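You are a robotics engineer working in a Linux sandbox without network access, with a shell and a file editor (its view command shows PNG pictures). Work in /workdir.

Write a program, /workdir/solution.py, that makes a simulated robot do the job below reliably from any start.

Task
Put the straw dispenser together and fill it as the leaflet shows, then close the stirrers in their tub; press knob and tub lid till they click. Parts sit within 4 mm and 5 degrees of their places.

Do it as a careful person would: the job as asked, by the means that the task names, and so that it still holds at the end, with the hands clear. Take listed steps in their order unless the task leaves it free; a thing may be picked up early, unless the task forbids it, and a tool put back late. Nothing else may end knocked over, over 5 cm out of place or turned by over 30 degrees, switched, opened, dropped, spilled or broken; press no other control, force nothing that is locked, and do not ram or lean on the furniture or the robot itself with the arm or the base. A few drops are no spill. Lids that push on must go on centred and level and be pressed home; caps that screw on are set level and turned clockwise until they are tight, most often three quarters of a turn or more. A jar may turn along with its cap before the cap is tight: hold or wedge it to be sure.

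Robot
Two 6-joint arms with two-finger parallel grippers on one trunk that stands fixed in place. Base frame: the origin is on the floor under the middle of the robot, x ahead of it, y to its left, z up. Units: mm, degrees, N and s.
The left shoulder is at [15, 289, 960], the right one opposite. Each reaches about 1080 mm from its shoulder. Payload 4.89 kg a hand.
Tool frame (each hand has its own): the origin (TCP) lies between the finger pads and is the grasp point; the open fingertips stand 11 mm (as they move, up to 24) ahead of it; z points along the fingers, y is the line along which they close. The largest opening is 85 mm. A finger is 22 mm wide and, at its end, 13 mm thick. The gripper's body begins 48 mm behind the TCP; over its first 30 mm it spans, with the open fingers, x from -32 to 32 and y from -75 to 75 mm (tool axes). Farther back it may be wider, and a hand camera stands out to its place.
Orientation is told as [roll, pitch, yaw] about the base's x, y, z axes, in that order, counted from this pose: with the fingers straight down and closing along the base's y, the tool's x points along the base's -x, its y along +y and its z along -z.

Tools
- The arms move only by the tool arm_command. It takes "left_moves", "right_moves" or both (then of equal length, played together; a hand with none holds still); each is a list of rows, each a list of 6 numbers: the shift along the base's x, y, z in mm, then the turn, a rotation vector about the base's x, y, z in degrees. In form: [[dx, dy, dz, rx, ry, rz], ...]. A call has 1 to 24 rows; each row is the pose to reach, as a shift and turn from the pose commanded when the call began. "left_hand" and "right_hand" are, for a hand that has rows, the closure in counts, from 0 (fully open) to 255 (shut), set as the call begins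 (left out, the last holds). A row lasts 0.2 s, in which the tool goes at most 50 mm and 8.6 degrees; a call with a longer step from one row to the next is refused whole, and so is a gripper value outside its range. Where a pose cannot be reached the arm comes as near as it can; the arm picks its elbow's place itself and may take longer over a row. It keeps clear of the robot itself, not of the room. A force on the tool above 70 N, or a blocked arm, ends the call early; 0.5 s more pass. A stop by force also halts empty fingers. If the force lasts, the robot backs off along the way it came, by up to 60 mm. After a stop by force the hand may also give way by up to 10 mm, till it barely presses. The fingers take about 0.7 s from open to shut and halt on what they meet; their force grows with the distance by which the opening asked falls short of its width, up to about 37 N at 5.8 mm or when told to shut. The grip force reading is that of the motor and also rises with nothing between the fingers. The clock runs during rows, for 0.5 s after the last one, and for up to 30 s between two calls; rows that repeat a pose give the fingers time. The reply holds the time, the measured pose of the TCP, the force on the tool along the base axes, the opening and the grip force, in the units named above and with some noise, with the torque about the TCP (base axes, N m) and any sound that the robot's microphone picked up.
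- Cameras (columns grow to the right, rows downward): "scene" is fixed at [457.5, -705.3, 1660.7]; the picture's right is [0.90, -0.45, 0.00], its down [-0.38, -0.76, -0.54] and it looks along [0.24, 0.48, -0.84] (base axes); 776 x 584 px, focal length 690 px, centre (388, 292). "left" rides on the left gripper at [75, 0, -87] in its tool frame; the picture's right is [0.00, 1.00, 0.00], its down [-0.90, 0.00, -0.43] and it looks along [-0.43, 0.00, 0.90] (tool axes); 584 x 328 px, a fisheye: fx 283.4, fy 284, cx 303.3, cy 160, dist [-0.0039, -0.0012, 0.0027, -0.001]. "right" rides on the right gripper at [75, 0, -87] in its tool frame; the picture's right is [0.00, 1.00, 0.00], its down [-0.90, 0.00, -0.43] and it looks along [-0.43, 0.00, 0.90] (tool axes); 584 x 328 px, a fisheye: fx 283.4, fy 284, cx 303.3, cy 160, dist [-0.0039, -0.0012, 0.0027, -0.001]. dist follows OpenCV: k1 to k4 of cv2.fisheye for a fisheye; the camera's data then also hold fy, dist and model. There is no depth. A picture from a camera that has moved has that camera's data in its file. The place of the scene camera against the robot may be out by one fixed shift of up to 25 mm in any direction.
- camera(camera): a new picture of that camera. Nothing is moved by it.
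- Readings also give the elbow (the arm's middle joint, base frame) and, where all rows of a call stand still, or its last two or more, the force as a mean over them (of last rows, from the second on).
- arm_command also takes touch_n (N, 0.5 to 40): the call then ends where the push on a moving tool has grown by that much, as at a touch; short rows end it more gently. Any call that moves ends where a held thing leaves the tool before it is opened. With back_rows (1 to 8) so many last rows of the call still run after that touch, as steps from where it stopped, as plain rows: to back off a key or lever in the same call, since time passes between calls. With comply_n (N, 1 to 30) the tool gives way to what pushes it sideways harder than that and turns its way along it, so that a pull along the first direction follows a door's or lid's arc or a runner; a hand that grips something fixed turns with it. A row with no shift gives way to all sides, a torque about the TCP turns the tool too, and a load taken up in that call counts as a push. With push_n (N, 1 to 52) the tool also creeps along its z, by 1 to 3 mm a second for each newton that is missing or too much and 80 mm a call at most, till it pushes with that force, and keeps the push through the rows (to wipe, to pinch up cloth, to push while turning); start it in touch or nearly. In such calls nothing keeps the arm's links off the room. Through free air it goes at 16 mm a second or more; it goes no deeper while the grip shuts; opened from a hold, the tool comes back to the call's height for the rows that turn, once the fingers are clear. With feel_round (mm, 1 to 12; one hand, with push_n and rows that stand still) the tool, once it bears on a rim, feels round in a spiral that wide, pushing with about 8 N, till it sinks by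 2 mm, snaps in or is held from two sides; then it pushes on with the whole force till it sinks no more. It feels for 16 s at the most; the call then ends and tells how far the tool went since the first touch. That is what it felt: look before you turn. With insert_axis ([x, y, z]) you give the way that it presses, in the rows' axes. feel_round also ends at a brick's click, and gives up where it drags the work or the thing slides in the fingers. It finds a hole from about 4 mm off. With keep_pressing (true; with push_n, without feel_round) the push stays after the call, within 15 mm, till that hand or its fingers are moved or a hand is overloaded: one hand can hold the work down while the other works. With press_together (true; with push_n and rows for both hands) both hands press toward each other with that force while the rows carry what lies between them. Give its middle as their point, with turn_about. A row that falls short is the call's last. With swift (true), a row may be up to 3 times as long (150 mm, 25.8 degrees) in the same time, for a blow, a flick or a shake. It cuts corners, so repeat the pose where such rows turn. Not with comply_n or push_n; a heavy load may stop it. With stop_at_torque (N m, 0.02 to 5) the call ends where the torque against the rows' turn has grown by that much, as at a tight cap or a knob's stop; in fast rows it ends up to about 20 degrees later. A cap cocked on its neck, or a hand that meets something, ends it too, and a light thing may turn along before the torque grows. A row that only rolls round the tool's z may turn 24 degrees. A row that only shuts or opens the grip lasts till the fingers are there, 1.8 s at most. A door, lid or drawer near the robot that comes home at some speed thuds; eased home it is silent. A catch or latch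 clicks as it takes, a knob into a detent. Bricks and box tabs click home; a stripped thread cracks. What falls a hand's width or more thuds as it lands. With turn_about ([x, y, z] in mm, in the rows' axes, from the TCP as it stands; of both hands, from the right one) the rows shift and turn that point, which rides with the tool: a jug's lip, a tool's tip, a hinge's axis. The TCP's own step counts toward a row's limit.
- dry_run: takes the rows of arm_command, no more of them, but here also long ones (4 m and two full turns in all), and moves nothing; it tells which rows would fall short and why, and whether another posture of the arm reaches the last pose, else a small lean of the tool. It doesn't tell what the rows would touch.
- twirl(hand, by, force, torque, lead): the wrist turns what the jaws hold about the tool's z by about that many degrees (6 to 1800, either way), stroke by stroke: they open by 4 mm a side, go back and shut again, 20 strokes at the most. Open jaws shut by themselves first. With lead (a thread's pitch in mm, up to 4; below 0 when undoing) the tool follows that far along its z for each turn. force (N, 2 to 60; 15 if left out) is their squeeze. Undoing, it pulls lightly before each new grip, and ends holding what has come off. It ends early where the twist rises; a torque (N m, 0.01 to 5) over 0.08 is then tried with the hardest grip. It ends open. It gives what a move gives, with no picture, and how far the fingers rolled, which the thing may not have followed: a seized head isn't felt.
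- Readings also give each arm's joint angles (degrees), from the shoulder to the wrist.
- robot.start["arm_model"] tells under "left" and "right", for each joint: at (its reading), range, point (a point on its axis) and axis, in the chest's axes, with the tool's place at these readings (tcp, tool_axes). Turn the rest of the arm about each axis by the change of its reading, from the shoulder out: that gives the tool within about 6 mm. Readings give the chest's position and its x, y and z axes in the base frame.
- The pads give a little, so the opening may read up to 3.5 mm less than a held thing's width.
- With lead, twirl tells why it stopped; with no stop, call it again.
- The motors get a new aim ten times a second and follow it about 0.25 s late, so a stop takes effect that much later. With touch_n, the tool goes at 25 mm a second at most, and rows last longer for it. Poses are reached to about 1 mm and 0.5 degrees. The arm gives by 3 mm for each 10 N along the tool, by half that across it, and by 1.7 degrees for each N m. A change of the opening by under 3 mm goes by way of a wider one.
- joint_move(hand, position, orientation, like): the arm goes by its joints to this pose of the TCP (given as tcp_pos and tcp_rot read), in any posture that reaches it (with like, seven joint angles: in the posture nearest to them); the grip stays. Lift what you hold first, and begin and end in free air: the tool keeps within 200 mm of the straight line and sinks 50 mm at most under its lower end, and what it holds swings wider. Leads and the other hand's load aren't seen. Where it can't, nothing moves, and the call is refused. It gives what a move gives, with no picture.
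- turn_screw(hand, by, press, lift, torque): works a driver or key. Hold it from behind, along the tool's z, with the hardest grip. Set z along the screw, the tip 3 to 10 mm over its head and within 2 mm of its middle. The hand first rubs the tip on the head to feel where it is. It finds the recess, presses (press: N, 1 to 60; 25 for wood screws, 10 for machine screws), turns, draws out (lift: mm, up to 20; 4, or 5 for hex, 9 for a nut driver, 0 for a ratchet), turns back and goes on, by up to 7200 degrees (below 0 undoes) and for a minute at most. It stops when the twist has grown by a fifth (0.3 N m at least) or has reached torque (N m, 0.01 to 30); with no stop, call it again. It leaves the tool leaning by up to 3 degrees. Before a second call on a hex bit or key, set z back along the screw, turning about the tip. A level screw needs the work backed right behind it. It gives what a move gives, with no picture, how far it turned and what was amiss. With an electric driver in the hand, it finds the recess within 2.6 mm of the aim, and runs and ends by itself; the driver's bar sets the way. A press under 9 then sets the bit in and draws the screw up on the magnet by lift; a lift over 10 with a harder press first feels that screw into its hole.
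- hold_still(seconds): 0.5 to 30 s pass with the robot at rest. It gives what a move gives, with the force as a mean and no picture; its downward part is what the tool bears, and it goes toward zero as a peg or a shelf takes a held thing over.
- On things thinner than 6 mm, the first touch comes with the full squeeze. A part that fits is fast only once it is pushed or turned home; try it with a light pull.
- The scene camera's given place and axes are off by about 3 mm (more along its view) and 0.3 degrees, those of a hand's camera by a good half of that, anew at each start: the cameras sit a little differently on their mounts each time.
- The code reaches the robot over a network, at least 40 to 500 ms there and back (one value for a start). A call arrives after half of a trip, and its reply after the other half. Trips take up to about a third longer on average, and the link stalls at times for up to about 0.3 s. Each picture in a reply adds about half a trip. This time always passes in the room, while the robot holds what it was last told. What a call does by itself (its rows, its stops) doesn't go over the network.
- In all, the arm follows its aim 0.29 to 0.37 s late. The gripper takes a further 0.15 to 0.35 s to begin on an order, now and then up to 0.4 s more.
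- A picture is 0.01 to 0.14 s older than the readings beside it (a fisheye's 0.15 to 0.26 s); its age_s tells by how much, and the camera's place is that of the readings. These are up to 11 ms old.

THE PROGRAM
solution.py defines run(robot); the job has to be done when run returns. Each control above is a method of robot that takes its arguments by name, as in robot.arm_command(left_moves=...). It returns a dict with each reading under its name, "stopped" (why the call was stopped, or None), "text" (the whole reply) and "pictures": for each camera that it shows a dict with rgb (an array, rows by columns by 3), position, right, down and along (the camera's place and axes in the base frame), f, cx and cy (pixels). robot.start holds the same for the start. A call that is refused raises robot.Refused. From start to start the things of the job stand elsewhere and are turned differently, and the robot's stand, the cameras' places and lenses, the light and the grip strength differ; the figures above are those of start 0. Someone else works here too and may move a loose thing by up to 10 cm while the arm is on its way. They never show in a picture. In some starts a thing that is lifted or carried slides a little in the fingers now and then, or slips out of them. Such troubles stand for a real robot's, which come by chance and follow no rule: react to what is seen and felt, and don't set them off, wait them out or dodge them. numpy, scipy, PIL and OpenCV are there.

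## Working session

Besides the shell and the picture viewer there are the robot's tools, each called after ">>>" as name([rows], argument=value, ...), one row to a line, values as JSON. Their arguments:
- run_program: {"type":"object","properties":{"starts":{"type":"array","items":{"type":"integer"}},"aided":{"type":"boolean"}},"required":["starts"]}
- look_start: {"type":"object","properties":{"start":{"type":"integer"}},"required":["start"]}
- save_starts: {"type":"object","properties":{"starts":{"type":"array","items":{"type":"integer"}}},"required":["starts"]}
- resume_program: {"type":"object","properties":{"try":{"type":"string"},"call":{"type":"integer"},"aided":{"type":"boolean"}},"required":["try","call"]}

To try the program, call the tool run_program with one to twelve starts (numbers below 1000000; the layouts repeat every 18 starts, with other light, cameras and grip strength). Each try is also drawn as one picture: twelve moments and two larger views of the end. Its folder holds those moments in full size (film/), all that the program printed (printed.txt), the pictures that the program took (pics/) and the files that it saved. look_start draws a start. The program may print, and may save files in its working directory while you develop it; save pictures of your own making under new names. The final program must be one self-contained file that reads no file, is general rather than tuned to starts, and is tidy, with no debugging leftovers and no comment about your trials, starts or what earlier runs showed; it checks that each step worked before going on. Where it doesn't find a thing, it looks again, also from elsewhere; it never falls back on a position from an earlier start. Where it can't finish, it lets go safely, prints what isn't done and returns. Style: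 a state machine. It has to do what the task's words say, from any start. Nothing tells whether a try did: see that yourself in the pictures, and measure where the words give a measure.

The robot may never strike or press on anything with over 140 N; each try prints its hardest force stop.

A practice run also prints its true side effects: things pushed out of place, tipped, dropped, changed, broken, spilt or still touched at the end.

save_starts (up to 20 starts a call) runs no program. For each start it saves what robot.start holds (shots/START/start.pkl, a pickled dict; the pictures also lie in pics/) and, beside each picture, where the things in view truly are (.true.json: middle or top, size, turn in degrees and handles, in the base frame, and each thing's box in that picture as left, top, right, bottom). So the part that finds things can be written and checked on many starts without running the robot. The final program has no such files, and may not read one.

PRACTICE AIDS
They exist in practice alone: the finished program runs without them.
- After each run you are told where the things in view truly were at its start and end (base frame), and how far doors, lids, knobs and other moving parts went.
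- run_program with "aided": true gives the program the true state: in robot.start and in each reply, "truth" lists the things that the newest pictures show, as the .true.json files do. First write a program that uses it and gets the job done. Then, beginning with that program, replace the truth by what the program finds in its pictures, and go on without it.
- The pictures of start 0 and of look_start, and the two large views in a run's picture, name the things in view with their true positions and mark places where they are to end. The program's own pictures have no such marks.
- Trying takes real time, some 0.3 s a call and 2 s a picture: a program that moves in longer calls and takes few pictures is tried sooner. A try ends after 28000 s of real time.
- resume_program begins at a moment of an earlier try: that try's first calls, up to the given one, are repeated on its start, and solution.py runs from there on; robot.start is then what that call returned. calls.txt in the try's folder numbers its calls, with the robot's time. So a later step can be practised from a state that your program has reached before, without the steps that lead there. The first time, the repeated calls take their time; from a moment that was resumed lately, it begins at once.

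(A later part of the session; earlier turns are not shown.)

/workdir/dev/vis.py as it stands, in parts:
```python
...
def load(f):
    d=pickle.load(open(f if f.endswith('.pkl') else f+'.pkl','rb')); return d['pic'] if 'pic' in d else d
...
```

```bash
cd /workdir; cat src/50_cell.py src/60_parts.py; cat dev/x1.py dev/r2.py dev/lib.py dev/build.sh
```

```text
# ---------------------------------------------------------------- the room and ways through it

TABLE_TOP = box((300, -1200, 600), (1500, 1200, TABLE))


def shape_of(name):
    return SHAPES[name.split()[0]]


def within_reach(side, T, inwards=0):
    """The pose drawn towards the shoulder, at least by the given way, until the arm reaches it with ease."""
    towards = unit((place(MIRRORS[side], SHOULDER) - T[:3, 3]) * [1, 1, 0])
    for way in range(inwards, inwards + 300, 10):
        q = joints_for(side, shift(*way * towards) @ T)
        if q is not None and (q[2] > 22 or way == 0):
            return q
    return None


class Cell:
    """The robot, what is known about the things around it, and moves that keep clear of them."""

    def __init__(self, robot):
        self.robot, self.readings = robot, robot.start
        self.arms = {side: Arm(self, side) for side in MIRRORS}
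        self.poses = {}
        self.clicks = 0

    def call(self, name, **arguments):
        self.readings = getattr(self.robot, name)(**arguments)
        self.clicks += bool(re.search("heard:.*(click|snap)", self.readings["text"]))
        return self.readings

    def other(self, arm):
        return next(other for other in self.arms.values() if other is not arm)

    def solids(self, *without):
        return [solid for name, T in self.poses.items() if name not in without
                for solid in moved(T, shape_of(name).solids)]

    def obstacles(self, arm, *without):
        other = self.other(arm)
        return (self.solids(*without) + [TABLE_TOP] + moved(other.tool, hand_solids(round(other.opening)))
                + arm_solids(other.side, other.joints))

    @staticmethod
    def clearance(side, T, opening, obstacles, carried=()):
        q = joints_for(side, T)
        if q is None:
            return -99.0
        return gap(moved(T, hand_solids(round(opening)) + list(carried)) + arm_solids(side, q), obstacles)

    def route(self, arm, goal, opening, margin=18):
        """Poses that lead up, across and down to the goal, no higher than need be; None if there is no way."""
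        obstacles = self.obstacles(arm)
        carried = moved(inv(arm.grasp), shape_of(arm.load).solids) if arm.load else []
        ends = [(T, self.clearance(arm.side, T, opening, obstacles, carried)) for T in (arm.aim, goal)]

        def clear(T):
            wanted = min([margin] + [room - 1.5 + 0.12 * max(apart(T, end)[0] - 40, 0) for end, room in ends])
            return self.clearance(arm.side, T, opening, obstacles, carried) >= wanted

        if joints_for(arm.side, goal) is None:
            return None
        lowest = min(arm.aim[2, 3], goal[2, 3])
        for level, inwards in sorted(itertools.product(range(0, 400, 25), (0, 80, 200)), key=sum):
            a, b = (within_reach(arm.side, raised(T, max(0, lowest + level - T[2, 3])), inwards) for T, _ in ends)
            if a is None or b is None:
                continue
            across = np.linspace(a, b, int(np.abs((b - a) * [3, 3, 2, 1, 1, 1]).max() / 8) + 2)
            path = [arm_frames(arm.side, q)[-1] for q in across] + [goal]
            if all(clear(T) for T in paced([arm.aim] + path, 25)[::-1]):
                return path
        return None

    def travel(self, arm, goal, width=None):
        path = self.route(arm, goal, max(arm.opening, width or 0))
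        if path is None:
            raise Trouble(f"no clear way for the {arm.side} arm")
        arm.follow(path, 36 if arm.load else 48, 6.5 if arm.load else 8.2, width, rest=2)

    def park(self, arm):
        goal = shift(*place(MIRRORS[arm.side], np.array([480.0, -480, 1060])))
        if apart(arm.aim, goal)[0] > 20:
            self.travel(arm, goal @ turn(z=np.clip(heading(arm.aim @ DOWN), -100, 100)) @ DOWN)

    def view(self, arm, point, yaw, height, aside=0.0):
        """A picture of a point, taken with the TCP about that high over it and the picture's width across yaw."""
        obstacles = self.obstacles(arm)
        outwards = np.cross(unit(point - place(MIRRORS[arm.side], SHOULDER)), Z)
        options = []
        for tilt, higher, extra in itertools.product((0, 15, 30, 45), (0, 40, 90, 150), (0, 180, 45, -45, 135, -135, 90, -90)):
            T = (shift(*point) @ turn(*tilt * outwards) @ turn(z=yaw + extra) @ shift(15 + aside, 0, height + higher) @ DOWN)
            q = joints_for(arm.side, T)
            if q is not None and q[2] > 20:
                cost = 2 * tilt + higher + 80 * abs(np.sin(np.radians(extra))) + 0.2 * np.abs(q - arm.joints).max()
                options.append((cost, T))
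        for _, T in sorted(options, key=lambda option: option[0]):
            if self.clearance(arm.side, T, 85, obstacles) > 20 and self.route(arm, T, 85):
                self.travel(arm, T, 85)
                return arm.look()
        raise Trouble(f"the {arm.side} hand has no view of that place")


# ---------------------------------------------------------------- how the parts are held and where they go

class Part:
    """holds: (cost, tool pose in the part's frame). seat: its place in the case's frame.
    entry: where it comes from. drop: how far above its seat it may be let go."""

    def __init__(self, width, opening, holds, seat, entry, drop=0, squeeze=12.0, loosen=8.0):
        self.width, self.opening, self.squeeze, self.loosen = width, opening, squeeze, loosen
        self.holds = sorted(((cost, T @ DOWN @ shift(z=depth - fingertip(width))) for cost, T, depth in holds),
                            key=lambda hold: hold[0])
        self.seat, self.entry, self.drop = seat, np.array(entry, float), drop


def round_holds(height, depth, leans, pitch=15):
    return [(1.5 * abs(a), shift(z=height) @ turn(z=yaw) @ turn(y=a), depth)
            for yaw in range(0, 360, pitch) for a in leans]


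RING = shift(-173, 13, 8)
PARTS = {
    "trough": Part(3, 24, [(0.3 * abs(x) + abs(a), shift(x, -27.5, 12) @ turn(z=yaw) @ turn(y=a), 6 - 0.1 * abs(a))
                           for x in (0, -30, 30, -60, 60) for yaw in (0, 180) for a in (0, -15, 15, -30, 30)],
                   shift(0, -57, 8) @ turn(x=5) @ shift(y=29), (0, 0, 128), loosen=12),
    "roller": Part(30, 39, [(15 - cant, shift(-28 * way) @ turn(x=cant) @ turn(z=90 - 90 * way), 6)
                            for cant in (15, 8, 0) for way in (1, -1)],
                   shift(z=44.5), (0, 0, 101), drop=28, loosen=5),
    "knob": Part(30, 44, [(a + yaw / 20, shift(3) @ turn(y=a) @ turn(z=yaw), 6.2 - 0.19 * a)
                          for a in (12, 20) for yaw in (0, 180)],
                 shift(132, 0, 44.5), (24, 0, 0)),
    "window": Part(6, 26, [(0, shift(-25 * way, 0, 77.5) @ turn(z=90 - 90 * way), 8) for way in (1, -1)],
                   shift(0, -17.6, 40), (0, 0, 92), loosen=10),
    "straw": Part(10, 19, [(0, shift(-15 * way) @ turn(z=90 - 90 * way), 5) for way in (1, -1)],
                  shift(0, 18, 72), (0, 0, 70), drop=24, squeeze=4),
    "cover": Part(24, 50, [(cost + 25 * abs(np.cos(np.radians(heading(T)))), T, depth)
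                           for cost, T, depth in round_holds(40.5, 9, (0, -15, 15, -25, 25), 30)],
                  shift(0, 13.5, 113.5), (0, 0, 24), loosen=14),
    "tub": Part(50, 72, round_holds(104, 14, (0, -15, 15)), RING, (0, 0, 42), squeeze=5, loosen=14),
    "bundle": Part(24, 46, round_holds(108, 8, (0,)), RING @ shift(z=2), (0, 0, 126), drop=20, loosen=6),
    "lid": Part(59, 76, round_holds(6, 3.5, (0,)), RING @ shift(z=108), (0, 0, 22), loosen=14),
}
APPROACH = shift(z=-45)


def part_of(name):
    return PARTS[name.split()[0]]


def twins(name):
    period = shape_of(name).period or 15
    return [turn(z=angle) for angle in range(0, 360, period)]


def strain(side, T):
    """A cost for being near the end of the arm's reach or of the wrist's roll."""
    q = joints_for(side, T)
    return np.inf if q is None else 2 * max(0, 32 - q[2]) + max(0, abs(q[5]) - 155)


def seating(name, side, hold, case, obstacles):
    """The cost of setting a part in with this hold, and how far above its seat the hand has to let go."""
    part = part_of(name)
    seated = case @ part.seat @ hold
    entry = case @ shift(*part.entry) @ part.seat @ hold
    cost = max(strain(side, T) for T in (seated, entry, seated @ APPROACH))
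    if cost < np.inf and Cell.clearance(side, entry, part.width, obstacles) > 4:
        for drop in range(0, part.drop + 1, 2):
            T = raised(seated, drop)
            room = min(Cell.clearance(side, U, part.width + part.loosen, obstacles) for U in (T, T @ APPROACH))
            if room > 1.5:
                return cost + drop + 3 * max(0, 8 - room), drop
    return np.inf, None


def picking(name, side, T, obstacles):
    """The cost of taking hold of a part with the tool at T."""
    cost = max(strain(side, U) for U in (T, T @ APPROACH, raised(T, 30)))
    if cost == np.inf:
        return cost
    room = min(Cell.clearance(side, U, part_of(name).opening, obstacles) for U in (T, T @ APPROACH))
    return cost + 4 * max(0, 8 - room) if room > 0.8 else np.inf


# ---- experiment scaffolding
import pickle
np.set_printoptions(precision=1, suppress=True, linewidth=170)
NAMES={'dispenser case':'case','straw trough':'trough','grooved roller':'roller','roller knob':'knob','dispenser window':'window','dispenser cover':'cover','slim stirrer tub':'tub','stirrer bundle':'bundle','slim tub lid':'lid','straw parts board':'board 1','tub parts board':'board 2','dispenser leaflet':'leaflet'}
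def fmt(T):
    e=Rotation.from_matrix(T[:3,:3]).as_euler('xyz',degrees=True); return '[%.1f %.1f %.1f|%.1f %.1f %.1f]'%(*T[:3,3],*e)
def from_truth(truth):
    P={}; k=0
    for t in sorted(truth,key=lambda t:t['centre'][0]):
        n=NAMES.get(t['name']); c=t['centre']; T=shift(*c)@turn(z=t['yaw'])
        if t['name']=='jumbo straw': k+=1; P['straw %d'%k]=T@turn(z=90)
        elif n=='case': P[n]=T@shift(43.75,0.7,740-c[2])
        elif n=='roller': P[n]=T@turn(z=-90)@shift(-6,0,0.5)
        elif n=='knob': P[n]=T@turn(z=-90)
        elif n=='leaflet': P[n]=T@turn(z=90)@shift(-96,0,740-c[2])
        elif n and 'board' in n: P[n]=T@turn(z=90)@shift(z=740-c[2])
        elif n: P[n]=T@shift(z=-t['size'][2]/2)
    return P
KNOWN=('tcp_pos','tcp_rot','ft_force','wrist_torque','opening','finger_force','joint angles','elbow','chest','joints allow','mean','truth')
def brief(cell,arm,tag=''):
    r=cell.readings; h=arm.side
    ex=[l[:200] for l in r['text'].split('\n') if not any(k in l for k in KNOWN)]
    print(tag,fmt(inv(cell.poses['case'])@arm.tool@DOWN) if 'case' in cell.poses else '',f"F{r[h+'_ft_force']} M{r[h+'_wrist_torque']} o{r[h+'_opening']} g{r[h+'_finger_force']} {ex}")
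class Spy:
    def __init__(s,robot): s.robot=robot; s.start=robot.start; s.n=0; s.truth=robot.start.get('truth'); s.Refused=robot.Refused
    def __getattr__(s,name):
        def f(**k):
            s.n+=1; r=getattr(s.robot,name)(**k)
            if name=='camera': s.truth=r.get('truth'); s.picture=r['pictures'][k['camera']]
            return r
        return f
def snap(cell,arm,tag,names=()):
    v=arm.look(); r=cell.robot
    pickle.dump(dict(pic=r.picture,tool=arm.tool,opening=arm.opening,truth=r.truth,mount=arm.lens.mount,white=arm.lens.white,poses=cell.poses,grasp=arm.grasp,load=arm.load),open(tag+'.pkl','wb'))
    cv2.imwrite(tag+'.png',r.picture['rgb'][...,::-1])
    for t in r.truth or []:
        if any(n in t['name'] for n in names): print('   T',t['name'],place(inv(cell.poses['case']),np.array(t['centre'])),t['yaw'],t['tilt'],t['foot_top_z'])
    return v
def show(tag,f): print(tag,fmt(f.pose),'share %.2f n %d'%(f.share,f.count),f.spread.round(2))
def calibrate(cell,arm):
    cell.park(cell.other(arm))
    C=cell.poses['case']; views=[]
    for x,yaw in((-90,90),(40,90),(-30,0)):
        views.append(cell.view(arm,place(C,np.array([x,0,70.])),heading(C)+yaw,130))
    f=refine(SHAPES['case'],C,views,[3,3,.2,.1,.1,1],calibrate=True); show('case',f); print(arm.lens.mount.round(2)); cell.poses['case']=f.pose
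def plan(cell,arm,name):
    part=part_of(name); best=(np.inf,)
    O=cell.obstacles(arm,name)
    for cost,hold in part.holds:
        if cost>=best[0]: break
        c,drop=seating(name,arm.side,hold,cell.poses['case'],O)
        if cost+c>=best[0]: continue
        for tw in twins(name):
            T=cell.poses[name]@tw@hold; t=cost+c+picking(name,arm.side,T,O)
            if t<np.inf: t+=0.05*abs(joints_for(arm.side,T)[5]-joints_for(arm.side,cell.poses['case']@part.seat@hold)[5])
            if t<best[0]: best=(t,hold,tw,drop)
    return best
def pick(cell,arm,name):
    play={"trough":(2,2,2,4,4,2),"cover":(2,2,2,4,4,2),"lid":(2,2,2,8,8,0)}.get(name,(2,2,1,.5,.5,1.5))
    part=part_of(name); sh=shape_of(name); P=cell.poses[name]
    views=[cell.view(arm,place(P,sh.solids[-1][0][:3,3]*[0,0,1]),heading(P)+90 if sh.period else 0,110,a) for a in(-30,30)]
    f=refine(sh,P,views,play,cell.solids(name,'board 1','board 2')); show(name,f); cell.poses[name]=f.pose
    cost,hold,tw,drop=plan(cell,arm,name); print('plan',round(cost,1),fmt(hold@DOWN),drop)
    cell.poses[name]=P=f.pose@tw
    cell.travel(arm,P@hold@APPROACH,part.opening); arm.settle(P@hold@APPROACH,.5)
    views.append(snap(cell,arm,name[:5]+'_pre'))
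    f=refine(sh,P,views,play,cell.solids(name,'board 1','board 2')); show(name,f); P=f.pose
    arm.settle(P@hold@APPROACH,.5); print('left',arm.feel(P@hold,6)); brief(cell,arm,'at')
    arm.grip(max(0,part.width-part.squeeze)); arm.send([arm.aim]*2); brief(cell,arm,'gripped')
    arm.load,arm.grasp=name,inv(P)@arm.tool; del cell.poses[name]
    arm.follow([raised(arm.aim,35)],10,rest=2); brief(cell,arm,'lifted')
    inhand(cell,arm,snap(cell,arm,name[:5]+'_held',[name.split()[0]]))
    return drop
def inhand(cell,arm,v,play=(2,1,2,1.5,1.5,1)):
    f=refine(shape_of(arm.load),arm.tool@inv(arm.grasp),[v],play,cell.solids('board 1','board 2')); print('inhand',fmt(inv(arm.tool@inv(arm.grasp))@f.pose),'share %.2f n %d'%(f.share,f.count),f.spread.round(2))
    arm.grasp=inv(f.pose)@arm.tool
def carry(cell,arm):
    part=part_of(arm.load); E=lambda:cell.poses['case']@shift(*part.entry)@part.seat@arm.grasp
    cell.travel(arm,E()); arm.settle(E()); v=snap(cell,arm,arm.load[:5]+'_entry',[arm.load.split()[0]])
    f=refine(SHAPES['case'],cell.poses['case'],[v],[1,1,.2,.05,.05,.3],cell.solids('case')+moved(arm.tool@inv(arm.grasp),shape_of(arm.load).solids)); show('case',f); cell.poses['case']=f.pose
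    inhand(cell,arm,v); arm.settle(E())
def release(cell,arm):
    name=arm.load; part=part_of(name); arm.grip(part.width+part.loosen); arm.send([arm.aim]*2); brief(cell,arm,'open')
    cell.poses[name]=cell.poses['case']@part.seat; arm.load=None
    if name=='trough':
        print('pull',arm.feel(shift(*-10*cell.poses['case'][:3,1])@arm.aim,2.5,1.5)); brief(cell,arm,'pulled'); arm.follow([shift(*4*cell.poses['case'][:3,1])@arm.aim],5,rest=1)
    arm.follow([arm.aim@APPROACH],10,rest=1); snap(cell,arm,name[:5]+'_done',[name.split()[0],'case'])
def put(cell,arm,name,force=5,extra=3):
    drop=pick(cell,arm,name); carry(cell,arm); part=part_of(name)
    print('left',arm.feel(raised(cell.poses['case']@part.seat@arm.grasp,drop or -extra),force)); brief(cell,arm,'seat')
    print('part at',fmt(inv(cell.poses['case'])@arm.tool@inv(arm.grasp)))
    snap(cell,arm,name[:5]+'_seat'); release(cell,arm); save(cell)
def save(cell):
    n=cell.robot.n+BASE; print('== state',n)
    pickle.dump(dict(poses=cell.poses,arms={s:(a.aim,a.load,a.grasp,a.lens.white,a.lens.mount,a.lens.certainty) for s,a in cell.arms.items()},n=n),open('state_%d.pkl'%n,'wb'))
BASE=0
def begin(robot,state=None):
    global BASE
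    cell=Cell(Spy(robot))
    if state:
        S=pickle.load(open(state,'rb')); cell.poses=S['poses']; BASE=S['n']
        for s,a in cell.arms.items(): a.aim,a.load,a.grasp,a.lens.white,a.lens.mount,a.lens.certainty=S['arms'][s]
    return cell
def hold_case(cell,arm,x=-70):
    O=cell.obstacles(arm,'case'); C=cell.poses['case']
    opts=[C@shift(x,53.8,124.5)@turn(z=y)@DOWN@shift(z=22-24) for y in(0,180)]
    T=min(opts,key=lambda T:abs(joints_for(arm.side,T)[5]))
    cell.travel(arm,T@APPROACH,24); arm.settle(T@APPROACH); arm.feel(T,6); arm.settle(T); arm.grip(0); arm.send([arm.aim]*2); brief(cell,arm,'holding')
def run(robot):
    cell=begin(robot); out=[]
    R,L=cell.arms['right'],cell.arms['left']
    for arm,y0,y1 in((R,-380,-130),(L,280,30)):
        cell.park(cell.other(arm))
        for x,y,t in((520,y1,0),(720,y1,0),(800,y0,20),(740,y0,0),(520,y0,0)):
            cell.travel(arm,shift(x,y,1080)@turn(y=-t)@DOWN); arm.look()
            out.append(dict(pic=cell.robot.picture,tool=arm.tool,side=arm.side,truth=cell.robot.truth))
    pickle.dump(out,open('survey.pkl','wb'))
import glob,pickle,json,sys,os
exec(''.join(open(f).read() for f in sorted(glob.glob('/workdir/src/*.py'))))
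np.set_printoptions(precision=2,suppress=True,linewidth=170)
CAM=shift(75,0,-87); CAM[:3,:3]=np.array([[0,1,0],[-0.903,0,-0.4297],[-0.4297,0,0.903]]).T
def oldview(f,lens,opening=85):
    P=pickle.load(open(f+'.pkl','rb'))['pic']; G=shift(*P['position']); G[:3,:3]=np.c_[P['right'],P['down'],P['along']]
    return View(P,lens,G@inv(CAM),opening)
def draw(view,items,scale=1.5,blockers=()):
    im=np.clip(view.image[...,::-1]*0.8,0,1)**0.7*255; im=im*(0.75+0.25*view.free[...,None]); im[...,0]+=20*(1-view.free)
    im=cv2.resize(np.clip(im,0,255).astype(np.uint8),None,fx=scale,fy=scale,interpolation=cv2.INTER_CUBIC)
    for sh,T in items:
        rows=view.edges(sh,T,blockers)
        if not len(rows): continue
        uv,n,d,s=match_edges(view,rows,1.5)
        for p,dd,ss in zip(uv,d,s): cv2.circle(im,(int(p[0]*scale*8-4),int(p[1]*scale*8-4)),7,(0,255,0) if ss>0 and abs(dd)<0.9 else (0,0,255),-1,cv2.LINE_AA,3)
    return np.ascontiguousarray(im[::-1,::-1])
def grid(ims,cols,out='/workdir/v/a.png'):
    H=max(i.shape[0] for i in ims); W=max(i.shape[1] for i in ims); M=np.zeros((H*(-(-len(ims)//cols)),W*cols,3),np.uint8)
    for k,i in enumerate(ims): M[k//cols*H:k//cols*H+i.shape[0],k%cols*W:k%cols*W+i.shape[1]]=i
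    cv2.imwrite(out,M)
def fmt(T):
    e=Rotation.from_matrix(T[:3,:3]).as_euler('xyz',degrees=True); return '[%.1f %.1f %.1f|%.1f %.1f %.1f]'%(*T[:3,3],*e)
def snapview(f,lens=None):
    D=pickle.load(open(f+'.pkl','rb'))
    if lens is None: lens=Lens(); lens.mount=D['mount']; lens.white=D['white']
    return View(D['pic'],lens,D['tool'],round(D['opening'])),D
def ortho(v,C,o,u,w,ur,vr,s=9,gain=1.3,step=5):
    U,W=np.meshgrid(np.arange(ur[0],ur[1],1/s),np.arange(vr[1],vr[0],-1/s))
    P=place(C,np.array(o,float)+U[...,None]*u+W[...,None]*w)
    im=cv2.remap(v.image,(v.project(P)-.5).astype(np.float32),None,cv2.INTER_CUBIC)[...,::-1]
    im=np.ascontiguousarray((np.clip(im*gain,0,1)**.6*255).astype(np.uint8))
    for b in range(vr[0],vr[1],step):
        y=int((vr[1]-b)*s); cv2.line(im,(0,y),(8,y),(0,0,255)); cv2.putText(im,str(b),(10,y+4),0,.4,(0,0,255))
        for a in range(ur[0],ur[1],step): cv2.circle(im,(int((a-ur[0])*s),y),1,(0,0,255),-1)
    for b in range(ur[0],ur[1],step):
        y=int((b-ur[0])*s); cv2.line(im,(y,0),(y,8),(0,0,255)); cv2.putText(im,str(b),(y-8,20),0,.4,(0,0,255))
    cv2.putText(im,str(place(inv(C),v.frame[:3,3]).round())+str(o),(60,50),0,.5,(255,0,0))
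    return im
#!/bin/bash
# build.sh [extra files]: src/* plus extras -> solution.py
cd /workdir; cat src/*.py "$@" > solution.py; python3 -m py_compile solution.py && wc -l solution.py
```

View /workdir/start0/pics/000_scene.png

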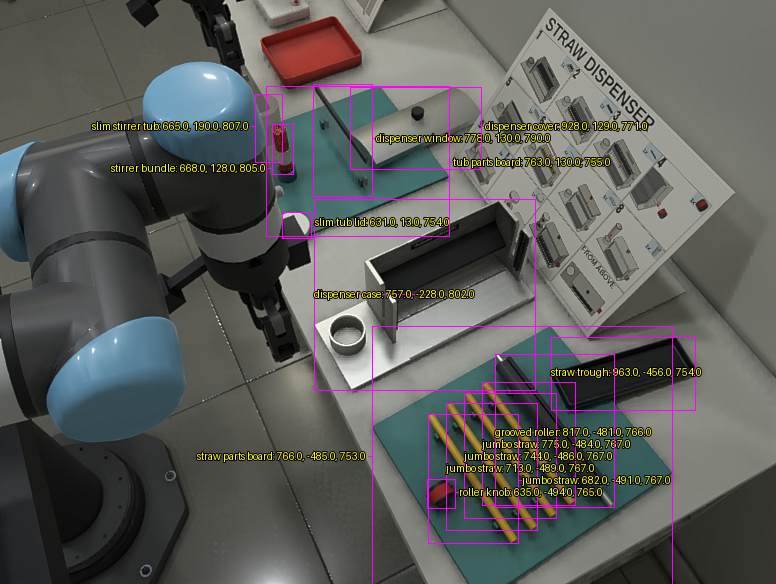

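```bash
cd /workdir; ls runs/014_start18 runs/014_start18/pics; ls shots; python3 - <<'E'
import pickle
D=pickle.load(open('runs/014_start18/survey.pkl','rb'))
for d in D[:3]:
    print(d['side'],d['tool'][:3,3],[t['name'] for t in d['truth']])
print(D[1]['truth'][0])
s=pickle.load(open('shots/0/start.pkl','rb'))
print(s.keys()); print(s['text'])
E
```

```text
runs/014_start18:
calls.txt
film
film.png
pics
printed.txt
solution.py
survey.pkl

runs/014_start18/pics:
000_left.json
000_left.png
000_right.json
000_right.png
000_scene.json
000_scene.png
004_right.json
004_right.png
006_right.json
006_right.png
009_right.json
009_right.png
011_right.json
011_right.png
014_right.json
014_right.png
018_left.json
018_left.png
020_left.json
020_left.png
023_left.json
023_left.png
025_left.json
025_left.png
028_left.json
028_left.png
0
1
10
11
12
13
14
15
16
17
2
3
4
5
6
7
8
9
right [ 518.9 -129.  1079.8] ['dispenser case', 'jumbo straw', 'jumbo straw', 'jumbo straw', 'jumbo straw', 'straw trough', 'grooved roller', 'dispenser window', 'dispenser cover', 'slim stirrer tub', 'stirrer bundle', 'roller knob', 'slim tub lid', 'fresh cartridge']
right [ 720.2 -130.4 1078.8] ['dispenser case', 'jumbo straw', 'jumbo straw', 'jumbo straw', 'jumbo straw', 'straw trough', 'grooved roller', 'dispenser window', 'dispenser cover', 'slim stirrer tub', 'stirrer bundle', 'roller knob', 'slim tub lid', 'dispenser leaflet', 'tub parts board', 'fresh cartridge']
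right [ 800.6 -379.1 1080.4] ['dispenser case', 'jumbo straw', 'jumbo straw', 'jumbo straw', 'jumbo straw', 'straw trough', 'grooved roller', 'dispenser window', 'dispenser cover', 'slim stirrer tub', 'stirrer bundle', 'roller knob', 'slim tub lid', 'straw parts board', 'dispenser leaflet', 'fresh cartridge']
{'name': 'dispenser case', 'centre': [757.0, -228.0, 802.0], 'size': [330.0, 126.0, 125.0], 'yaw': 3.0, 'tilt': 0, 'foot_top_z': [740.0, 865.0]}
dict_keys(['stopped', 'text', 't', 'left_tcp_pos', 'left_tcp_rot', 'left_ft_force', 'left_wrist_torque', 'left_opening', 'left_finger_force', 'left_joint angles', 'left_elbow', 'right_tcp_pos', 'right_tcp_rot', 'right_ft_force', 'right_wrist_torque', 'right_opening', 'right_finger_force', 'right_joint angles', 'right_elbow', 'chest position', 'chest axes', 'pictures', 'arm_model'])
t: 0.0
left_tcp_pos: [601.2, 92.5, 1056.6]
left_tcp_rot: [0.0, 0.0, 0.0]
left_ft_force: [0.3, -0.5, -0.1]
left_wrist_torque: [0.0, -0.05, 0.0]
left_opening: 84.9
left_finger_force: 0.0
left_joint angles: [19.0, 18.0, 0.0, 81.6, 99.6, 90.0, 19.0]
left_elbow: [180.2, 371.5, 1362.7]
right_tcp_pos: [505.5, -319.6, 1061.8]
right_tcp_rot: [0.0, 0.0, 0.0]
right_ft_force: [-0.3, -0.9, 0.6]
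right_wrist_torque: [0.0, -0.02, -0.01]
right_opening: 85.2
right_finger_force: 0.1
right_joint angles: [-4.4, -6.4, 0.0, 108.0, 101.6, 90.0, -4.4]
right_elbow: [14.6, -409.0, 1380.7]
chest position: [-0.1, 0.1, 959.9]
chest axes: [[1.0, 0.0, 0.0], [0.0, 1.0, 0.0], [0.0, 0.0, 1.0]]
```

```bash
cd /workdir; dev/build.sh dev/x1.py dev/r2.py; cat dev/mont.py; python3 dev/mont.py v/a.png 3 1 r runs/014_start18/pics/0{04,06,09,11,14}_right.png runs/014_start18/pics/0{18,20,23,25,28}_left.png
```

```text
1023 solution.py
import sys,cv2,numpy as np
# mont.py out cols scale rot files...
out=sys.argv[1]; cols=int(sys.argv[2]); sc=float(sys.argv[3]); opt=sys.argv[4]; fs=sys.argv[5:]
ims=[]
for f in fs:
    im=cv2.imread(f)
    if 'r' in opt: im=im[::-1,::-1]
    if 'g' in opt: im=(255*(im/255.)**0.6).astype(np.uint8)
    im=cv2.resize(im,None,fx=sc,fy=sc,interpolation=cv2.INTER_CUBIC if sc>1 else cv2.INTER_AREA)
    cv2.putText(im,'/'.join(f.split('/')[-2:])[:-4],(5,15),0,0.5,(0,255,255),1); ims.append(im)
H=max(i.shape[0] for i in ims); W=max(i.shape[1] for i in ims); rows=-(-len(ims)//cols)
M=np.zeros((H*rows,W*cols,3),np.uint8)
for k,i in enumerate(ims): M[k//cols*H:k//cols*H+i.shape[0],k%cols*W:k%cols*W+i.shape[1]]=i
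cv2.imwrite(out,M)
```

>>> run_program(starts=[27,28,29,30,31,32,33,34,35], aided=true)

```text
start 27: the program ran to its end; ended at 33 s after 22 calls; force stops 0; side effects: none; picture: runs/015_start27/film.png
truly, at the start (base frame, mm): dispenser case middle [758.0, 26.0, 802.0], turned -89.0 degrees; jumbo straw middle [784.0, -295.0, 767.0], turned -180.0 degrees; jumbo straw middle [753.0, -295.0, 767.0], turned -180.0 degrees; jumbo straw middle [722.0, -295.0, 767.0], turned -180.0 degrees; jumbo straw middle [691.0, -295.0, 767.0], turned -180.0 degrees; straw trough middle [979.0, -284.0, 754.0], turned 39.0 degrees; grooved roller middle [826.0, -295.0, 766.0], turned 0.0 degrees; dispenser window middle [790.0, 346.0, 790.0], turned -90.0 degrees; dispenser cover middle [952.0, 406.0, 770.0], turned -173.0 degrees; slim stirrer tub middle [707.0, 275.0, 807.0], turned 31.0 degrees; stirrer bundle middle [680.0, 346.0, 805.0], turned -90.0 degrees; roller knob middle [644.0, -295.0, 765.0], turned 0.0 degrees; slim tub lid middle [617.0, 330.0, 754.0], turned -110.0 degrees; straw parts board middle [775.0, -295.0, 753.0], turned -90.0 degrees; tub parts board middle [775.0, 346.0, 755.0], turned -90.0 degrees
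truly, at the end (base frame, mm): dispenser case middle [758.0, 26.0, 802.0], turned -89.0 degrees; jumbo straw middle [784.0, -295.0, 767.0], turned -180.0 degrees; jumbo straw middle [753.0, -295.0, 767.0], turned -180.0 degrees; jumbo straw middle [722.0, -295.0, 767.0], turned -180.0 degrees; jumbo straw middle [691.0, -295.0, 767.0], turned -180.0 degrees; straw trough middle [979.0, -284.0, 754.0], turned 39.0 degrees; grooved roller middle [826.0, -295.0, 766.0], turned 0.0 degrees; dispenser window middle [790.0, 346.0, 790.0], turned -90.0 degrees; dispenser cover middle [952.0, 406.0, 770.0], turned -173.0 degrees; slim stirrer tub middle [707.0, 275.0, 807.0], turned 31.0 degrees; stirrer bundle middle [680.0, 346.0, 805.0], turned -90.0 degrees; roller knob middle [644.0, -295.0, 765.0], turned 0.0 degrees; slim tub lid middle [617.0, 330.0, 754.0], turned -110.0 degrees; tub parts board middle [775.0, 346.0, 755.0], turned -90.0 degrees

start 28: the program ran to its end; ended at 40 s after 22 calls; force stops 0; side effects: none; picture: runs/015_start28/film.png
truly, at the start (base frame, mm): dispenser case middle [738.0, -18.0, 802.0], turned -90.0 degrees; jumbo straw middle [791.0, -339.0, 767.0], turned -179.0 degrees; jumbo straw middle [760.0, -339.0, 767.0], turned -179.0 degrees; jumbo straw middle [729.0, -340.0, 767.0], turned -179.0 degrees; jumbo straw middle [698.0, -340.0, 767.0], turned -179.0 degrees; straw trough middle [988.0, -366.0, 754.0], turned 137.0 degrees; grooved roller middle [833.0, -338.0, 766.0], turned 1.0 degrees; dispenser window middle [792.0, 308.0, 790.0], turned -90.0 degrees; dispenser cover middle [947.0, 334.0, 769.0], turned 82.0 degrees; slim stirrer tub middle [726.0, 417.0, 807.0], turned -59.0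 degrees; stirrer bundle middle [682.0, 308.0, 805.0], turned -90.0 degrees; roller knob middle [651.0, -341.0, 765.0], turned 1.0 degrees; slim tub lid middle [602.0, 383.0, 751.0], turned -93.0 degrees; tub parts board middle [777.0, 308.0, 755.0], turned -90.0 degrees; straw parts board middle [782.0, -339.0, 753.0], turned -89.0 degrees
truly, at the end (base frame, mm): dispenser case middle [738.0, -18.0, 802.0], turned -90.0 degrees; jumbo straw middle [791.0, -339.0, 767.0], turned -179.0 degrees; jumbo straw middle [760.0, -339.0, 767.0], turned -179.0 degrees; jumbo straw middle [729.0, -340.0, 767.0], turned -179.0 degrees; jumbo straw middle [698.0, -340.0, 767.0], turned -179.0 degrees; straw trough middle [988.0, -366.0, 754.0], turned 137.0 degrees; grooved roller middle [833.0, -338.0, 766.0], turned 1.0 degrees; dispenser window middle [792.0, 308.0, 790.0], turned -90.0 degrees; dispenser cover middle [947.0, 334.0, 769.0], turned 82.0 degrees; slim stirrer tub middle [726.0, 417.0, 807.0], turned -59.0 degrees; stirrer bundle middle [682.0, 308.0, 805.0], turned -90.0 degrees; roller knob middle [651.0, -341.0, 765.0], turned 1.0 degrees; slim tub lid middle [602.0, 383.0, 751.0], turned -93.0 degrees; tub parts board middle [777.0, 308.0, 755.0], turned -90.0 degrees

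start 29: the program ran to its end; ended at 35 s after 22 calls; force stops 0; side effects: none; picture: runs/015_start29/film.png
truly, at the start (base frame, mm): dispenser case middle [617.0, -96.0, 802.0], turned 34.0 degrees; jumbo straw middle [617.0, -402.0, 767.0], turned -178.0 degrees; jumbo straw middle [586.0, -403.0, 767.0], turned -178.0 degrees; jumbo straw middle [555.0, -404.0, 767.0], turned -178.0 degrees; jumbo straw middle [524.0, -405.0, 767.0], turned -178.0 degrees; straw trough middle [817.0, -437.0, 754.0], turned 30.0 degrees; grooved roller middle [660.0, -401.0, 766.0], turned 2.0 degrees; dispenser window middle [621.0, 254.0, 790.0], turned -87.0 degrees; dispenser cover middle [711.0, 259.0, 771.0], turned -87.0 degrees; slim stirrer tub middle [482.0, 361.0, 807.0], turned -122.0 degrees; stirrer bundle middle [511.0, 249.0, 805.0], turned -87.0 degrees; roller knob middle [478.0, -407.0, 765.0], turned 2.0 degrees; slim tub lid middle [516.0, 161.0, 754.0], turned -87.0 degrees; straw parts board middle [609.0, -402.0, 753.0], turned -88.0 degrees; tub parts board middle [606.0, 254.0, 755.0], turned -87.0 degrees; dispenser leaflet middle [910.0, -11.0, 873.0], turned -88.0 degrees
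truly, at the end (base frame, mm): dispenser case middle [617.0, -96.0, 802.0], turned 34.0 degrees; jumbo straw middle [617.0, -402.0, 767.0], turned -178.0 degrees; jumbo straw middle [586.0, -403.0, 767.0], turned -178.0 degrees; jumbo straw middle [555.0, -404.0, 767.0], turned -178.0 degrees; jumbo straw middle [524.0, -405.0, 767.0], turned -178.0 degrees; straw trough middle [817.0, -437.0, 754.0], turned 30.0 degrees; grooved roller middle [660.0, -401.0, 766.0], turned 2.0 degrees; dispenser window middle [621.0, 254.0, 790.0], turned -87.0 degrees; dispenser cover middle [711.0, 259.0, 771.0], turned -87.0 degrees; slim stirrer tub middle [482.0, 361.0, 807.0], turned -122.0 degrees; stirrer bundle middle [511.0, 249.0, 805.0], turned -87.0 degrees; roller knob middle [478.0, -407.0, 765.0], turned 2.0 degrees; slim tub lid middle [516.0, 161.0, 754.0], turned -87.0 degrees; tub parts board middle [606.0, 254.0, 755.0], turned -87.0 degrees; straw parts board middle [609.0, -402.0, 753.0], turned -88.0 degrees; scrap tray middle [685.0, 510.0, 755.0], turned -90.0 degrees

start 30: the program ran to its end; ended at 36 s after 22 calls; force stops 0; side effects: none; picture: runs/015_start30/film.png
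truly, at the start (base frame, mm): dispenser case middle [762.0, -21.0, 802.0], turned -98.0 degrees; jumbo straw middle [723.0, -355.0, 767.0], turned 179.0 degrees; jumbo straw middle [692.0, -355.0, 767.0], turned 179.0 degrees; jumbo straw middle [661.0, -355.0, 767.0], turned 179.0 degrees; jumbo straw middle [630.0, -354.0, 767.0], turned 179.0 degrees; straw trough middle [912.0, -310.0, 754.0], turned 175.0 degrees; grooved roller middle [766.0, -356.0, 766.0], turned -1.0 degrees; dispenser window middle [740.0, 305.0, 790.0], turned -90.0 degrees; dispenser cover middle [830.0, 305.0, 771.0], turned -90.0 degrees; slim stirrer tub middle [692.0, 408.0, 807.0], turned 77.0 degrees; stirrer bundle middle [630.0, 305.0, 805.0], turned -90.0 degrees; roller knob middle [584.0, -354.0, 765.0], turned 0.0 degrees; slim tub lid middle [604.0, 238.0, 754.0], turned -13.0 degrees; straw parts board middle [715.0, -355.0, 753.0], turned -91.0 degrees; tub parts board middle [725.0, 305.0, 755.0], turned -90.0 degrees
truly, at the end (base frame, mm): dispenser case middle [762.0, -21.0, 802.0], turned -98.0 degrees; jumbo straw middle [723.0, -355.0, 767.0], turned 179.0 degrees; jumbo straw middle [692.0, -355.0, 767.0], turned 179.0 degrees; jumbo straw middle [661.0, -355.0, 767.0], turned 179.0 degrees; jumbo straw middle [630.0, -354.0, 767.0], turned 179.0 degrees; straw trough middle [912.0, -310.0, 754.0], turned 175.0 degrees; grooved roller middle [766.0, -356.0, 766.0], turned -1.0 degrees; dispenser window middle [740.0, 305.0, 790.0], turned -90.0 degrees; dispenser cover middle [830.0, 305.0, 771.0], turned -90.0 degrees; slim stirrer tub middle [692.0, 408.0, 807.0], turned 77.0 degrees; stirrer bundle middle [630.0, 305.0, 805.0], turned -90.0 degrees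; roller knob middle [584.0, -354.0, 765.0], turned 0.0 degrees; slim tub lid middle [604.0, 238.0, 754.0], turned -13.0 degrees; tub parts board middle [725.0, 305.0, 755.0], turned -90.0 degrees; straw parts board middle [715.0, -355.0, 753.0], turned -91.0 degrees

start 31: the program ran to its end; ended at 39 s after 22 calls; force stops 0; side effects: none; picture: runs/015_start31/film.png
truly, at the start (base frame, mm): dispenser case middle [594.0, -75.0, 802.0], turned -54.0 degrees; jumbo straw middle [634.0, -395.0, 767.0], turned -180.0 degrees; jumbo straw middle [603.0, -395.0, 767.0], turned -180.0 degrees; jumbo straw middle [572.0, -395.0, 767.0], turned -180.0 degrees; jumbo straw middle [541.0, -395.0, 767.0], turned -180.0 degrees; straw trough middle [747.0, -395.0, 756.0], turned -90.0 degrees; grooved roller middle [676.0, -395.0, 766.0], turned 0.0 degrees; dispenser window middle [640.0, 255.0, 790.0], turned -90.0 degrees; dispenser cover middle [734.0, 239.0, 771.0], turned 81.0 degrees; slim stirrer tub middle [551.0, 358.0, 807.0], turned 158.0 degrees; stirrer bundle middle [530.0, 255.0, 805.0], turned -90.0 degrees; roller knob middle [494.0, -395.0, 765.0], turned 0.0 degrees; slim tub lid middle [530.0, 167.0, 754.0], turned -90.0 degrees; tub parts board middle [625.0, 255.0, 755.0], turned -90.0 degrees; straw parts board middle [625.0, -395.0, 753.0], turned -90.0 degrees
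truly, at the end (base frame, mm): dispenser case middle [594.0, -75.0, 802.0], turned -54.0 degrees; jumbo straw middle [634.0, -395.0, 767.0], turned -180.0 degrees; jumbo straw middle [603.0, -395.0, 767.0], turned -180.0 degrees; jumbo straw middle [572.0, -395.0, 767.0], turned -180.0 degrees; jumbo straw middle [541.0, -395.0, 767.0], turned -180.0 degrees; straw trough middle [747.0, -395.0, 756.0], turned -90.0 degrees; grooved roller middle [676.0, -395.0, 766.0], turned 0.0 degrees; dispenser window middle [640.0, 255.0, 790.0], turned -90.0 degrees; dispenser cover middle [734.0, 239.0, 771.0], turned 81.0 degrees; slim stirrer tub middle [551.0, 358.0, 807.0], turned 158.0 degrees; stirrer bundle middle [530.0, 255.0, 805.0], turned -90.0 degrees; roller knob middle [494.0, -395.0, 765.0], turned 0.0 degrees; slim tub lid middle [530.0, 167.0, 754.0], turned -90.0 degrees; tub parts board middle [625.0, 255.0, 755.0], turned -90.0 degrees; straw parts board middle [625.0, -395.0, 753.0], turned -90.0 degrees; scrap tray middle [685.0, 510.0, 755.0], turned -90.0 degrees

start 32: the program ran to its end; ended at 34 s after 22 calls; force stops 0; side effects: none; picture: runs/015_start32/film.png
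truly, at the start (base frame, mm): dispenser case middle [717.0, 7.0, 802.0], turned 156.0 degrees; jumbo straw middle [725.0, -323.0, 767.0], turned -179.0 degrees; jumbo straw middle [694.0, -324.0, 767.0], turned -179.0 degrees; jumbo straw middle [663.0, -324.0, 767.0], turned -179.0 degrees; jumbo straw middle [632.0, -325.0, 767.0], turned -179.0 degrees; straw trough middle [839.0, -260.0, 756.0], turned -94.0 degrees; grooved roller middle [767.0, -322.0, 766.0], turned 1.0 degrees; dispenser window middle [740.0, 305.0, 790.0], turned -90.0 degrees; dispenser cover middle [893.0, 377.0, 771.0], turned 180.0 degrees; slim stirrer tub middle [666.0, 406.0, 807.0], turned -117.0 degrees; stirrer bundle middle [630.0, 305.0, 805.0], turned -90.0 degrees; roller knob middle [585.0, -326.0, 765.0], turned 1.0 degrees; slim tub lid middle [559.0, 250.0, 753.0], turned 46.0 degrees; straw parts board middle [716.0, -323.0, 753.0], turned -89.0 degrees; tub parts board middle [725.0, 305.0, 755.0], turned -90.0 degrees; scrap tray middle [785.0, 560.0, 755.0], turned -90.0 degrees
truly, at the end (base frame, mm): dispenser case middle [717.0, 7.0, 802.0], turned 156.0 degrees; jumbo straw middle [725.0, -323.0, 767.0], turned -179.0 degrees; jumbo straw middle [694.0, -324.0, 767.0], turned -179.0 degrees; jumbo straw middle [663.0, -324.0, 767.0], turned -179.0 degrees; jumbo straw middle [632.0, -325.0, 767.0], turned -179.0 degrees; straw trough middle [839.0, -260.0, 756.0], turned -94.0 degrees; grooved roller middle [767.0, -322.0, 766.0], turned 1.0 degrees; dispenser window middle [740.0, 305.0, 790.0], turned -90.0 degrees; dispenser cover middle [893.0, 377.0, 771.0], turned 180.0 degrees; slim stirrer tub middle [666.0, 406.0, 807.0], turned -117.0 degrees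; stirrer bundle middle [630.0, 305.0, 805.0], turned -90.0 degrees; roller knob middle [585.0, -326.0, 765.0], turned 1.0 degrees; slim tub lid middle [559.0, 250.0, 753.0], turned 46.0 degrees; tub parts board middle [725.0, 305.0, 755.0], turned -90.0 degrees; straw parts board middle [716.0, -323.0, 753.0], turned -89.0 degrees

start 33: the program ran to its end; ended at 40 s after 22 calls; force stops 0; side effects: none; picture: runs/015_start33/film.png
truly, at the start (base frame, mm): dispenser case middle [691.0, -69.0, 802.0], turned -84.0 degrees; jumbo straw middle [634.0, -395.0, 767.0], turned -180.0 degrees; jumbo straw middle [603.0, -395.0, 767.0], turned -180.0 degrees; jumbo straw middle [572.0, -395.0, 767.0], turned -180.0 degrees; jumbo straw middle [541.0, -395.0, 767.0], turned -180.0 degrees; straw trough middle [844.0, -396.0, 754.0], turned 18.0 degrees; grooved roller middle [676.0, -395.0, 766.0], turned 0.0 degrees; dispenser window middle [640.0, 255.0, 790.0], turned -90.0 degrees; dispenser cover middle [730.0, 255.0, 771.0], turned -90.0 degrees; slim stirrer tub middle [508.0, 357.0, 807.0], turned -32.0 degrees; stirrer bundle middle [530.0, 255.0, 805.0], turned -90.0 degrees; roller knob middle [494.0, -395.0, 765.0], turned 0.0 degrees; slim tub lid middle [450.0, 163.0, 751.0], turned -89.0 degrees; tub parts board middle [625.0, 255.0, 755.0], turned -90.0 degrees; straw parts board middle [625.0, -395.0, 753.0], turned -90.0 degrees; dispenser leaflet middle [905.0, -57.0, 873.0], turned -89.0 degrees
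truly, at the end (base frame, mm): dispenser case middle [691.0, -69.0, 802.0], turned -84.0 degrees; jumbo straw middle [634.0, -395.0, 767.0], turned -180.0 degrees; jumbo straw middle [603.0, -395.0, 767.0], turned -180.0 degrees; jumbo straw middle [572.0, -395.0, 767.0], turned -180.0 degrees; jumbo straw middle [541.0, -395.0, 767.0], turned -180.0 degrees; straw trough middle [844.0, -396.0, 754.0], turned 18.0 degrees; grooved roller middle [676.0, -395.0, 766.0], turned 0.0 degrees; dispenser window middle [640.0, 255.0, 790.0], turned -90.0 degrees; dispenser cover middle [730.0, 255.0, 771.0], turned -90.0 degrees; slim stirrer tub middle [508.0, 357.0, 807.0], turned -32.0 degrees; stirrer bundle middle [530.0, 255.0, 805.0], turned -90.0 degrees; roller knob middle [494.0, -395.0, 765.0], turned 0.0 degrees; slim tub lid middle [450.0, 163.0, 751.0], turned -89.0 degrees; tub parts board middle [625.0, 255.0, 755.0], turned -90.0 degrees; straw parts board middle [625.0, -395.0, 753.0], turned -90.0 degrees; scrap tray middle [685.0, 510.0, 755.0], turned -90.0 degrees

start 34: the program ran to its end; ended at 37 s after 22 calls; force stops 0; side effects: none; picture: runs/015_start34/film.png
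truly, at the start (base frame, mm): dispenser case middle [768.0, -48.0, 802.0], turned -178.0 degrees; jumbo straw middle [784.0, -345.0, 767.0], turned -180.0 degrees; jumbo straw middle [753.0, -345.0, 767.0], turned -180.0 degrees; jumbo straw middle [722.0, -345.0, 767.0], turned -180.0 degrees; jumbo straw middle [691.0, -345.0, 767.0], turned -180.0 degrees; straw trough middle [968.0, -301.0, 755.0], turned -15.0 degrees; grooved roller middle [826.0, -345.0, 766.0], turned 0.0 degrees; dispenser window middle [774.0, 287.0, 790.0], turned -90.0 degrees; dispenser cover middle [935.0, 335.0, 770.0], turned 48.0 degrees; slim stirrer tub middle [658.0, 414.0, 807.0], turned -80.0 degrees; stirrer bundle middle [664.0, 286.0, 805.0], turned -90.0 degrees; roller knob middle [644.0, -345.0, 765.0], turned 0.0 degrees; slim tub lid middle [707.0, 199.0, 754.0], turned 130.0 degrees; straw parts board middle [775.0, -345.0, 753.0], turned -90.0 degrees; tub parts board middle [759.0, 287.0, 755.0], turned -90.0 degrees
truly, at the end (base frame, mm): dispenser case middle [768.0, -48.0, 802.0], turned -178.0 degrees; jumbo straw middle [784.0, -345.0, 767.0], turned -180.0 degrees; jumbo straw middle [753.0, -345.0, 767.0], turned -180.0 degrees; jumbo straw middle [722.0, -345.0, 767.0], turned -180.0 degrees; jumbo straw middle [691.0, -345.0, 767.0], turned -180.0 degrees; straw trough middle [968.0, -301.0, 755.0], turned -15.0 degrees; grooved roller middle [826.0, -345.0, 766.0], turned 0.0 degrees; dispenser window middle [774.0, 287.0, 790.0], turned -90.0 degrees; dispenser cover middle [935.0, 335.0, 770.0], turned 48.0 degrees; slim stirrer tub middle [658.0, 414.0, 807.0], turned -80.0 degrees; stirrer bundle middle [664.0, 286.0, 805.0], turned -90.0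 degrees; roller knob middle [644.0, -345.0, 765.0], turned 0.0 degrees; slim tub lid middle [707.0, 199.0, 754.0], turned 130.0 degrees; tub parts board middle [759.0, 287.0, 755.0], turned -90.0 degrees

start 35: the program ran to its end; ended at 37 s after 22 calls; force stops 0; side effects: none; picture: runs/015_start35/film.png
truly, at the start (base frame, mm): dispenser case middle [775.0, -48.0, 802.0], turned 178.0 degrees; jumbo straw middle [787.0, -378.0, 767.0], turned 176.0 degrees; jumbo straw middle [756.0, -376.0, 767.0], turned 176.0 degrees; jumbo straw middle [725.0, -373.0, 767.0], turned 176.0 degrees; jumbo straw middle [694.0, -371.0, 767.0], turned 176.0 degrees; straw trough middle [966.0, -391.0, 755.0], turned 23.0 degrees; grooved roller middle [829.0, -382.0, 766.0], turned -4.0 degrees; dispenser window middle [790.0, 255.0, 790.0], turned -90.0 degrees; dispenser cover middle [946.0, 288.0, 769.0], turned 86.0 degrees; slim stirrer tub middle [708.0, 369.0, 807.0], turned -14.0 degrees; stirrer bundle middle [680.0, 255.0, 805.0], turned -90.0 degrees; roller knob middle [648.0, -367.0, 765.0], turned -4.0 degrees; slim tub lid middle [628.0, 166.0, 754.0], turned 1.0 degrees; straw parts board middle [778.0, -378.0, 753.0], turned -94.0 degrees; tub parts board middle [775.0, 255.0, 755.0], turned -90.0 degrees
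truly, at the end (base frame, mm): dispenser case middle [775.0, -48.0, 802.0], turned 178.0 degrees; jumbo straw middle [787.0, -378.0, 767.0], turned 176.0 degrees; jumbo straw middle [756.0, -376.0, 767.0], turned 176.0 degrees; jumbo straw middle [725.0, -373.0, 767.0], turned 176.0 degrees; jumbo straw middle [694.0, -371.0, 767.0], turned 176.0 degrees; straw trough middle [966.0, -391.0, 755.0], turned 23.0 degrees; grooved roller middle [829.0, -382.0, 766.0], turned -4.0 degrees; dispenser window middle [790.0, 255.0, 790.0], turned -90.0 degrees; dispenser cover middle [946.0, 288.0, 769.0], turned 86.0 degrees; slim stirrer tub middle [708.0, 369.0, 807.0], turned -14.0 degrees; stirrer bundle middle [680.0, 255.0, 805.0], turned -90.0 degrees; roller knob middle [648.0, -367.0, 765.0], turned -4.0 degrees; slim tub lid middle [628.0, 166.0, 754.0], turned 1.0 degrees; tub parts board middle [775.0, 255.0, 755.0], turned -90.0 degrees; straw parts board middle [778.0, -378.0, 753.0], turned -94.0 degrees
```

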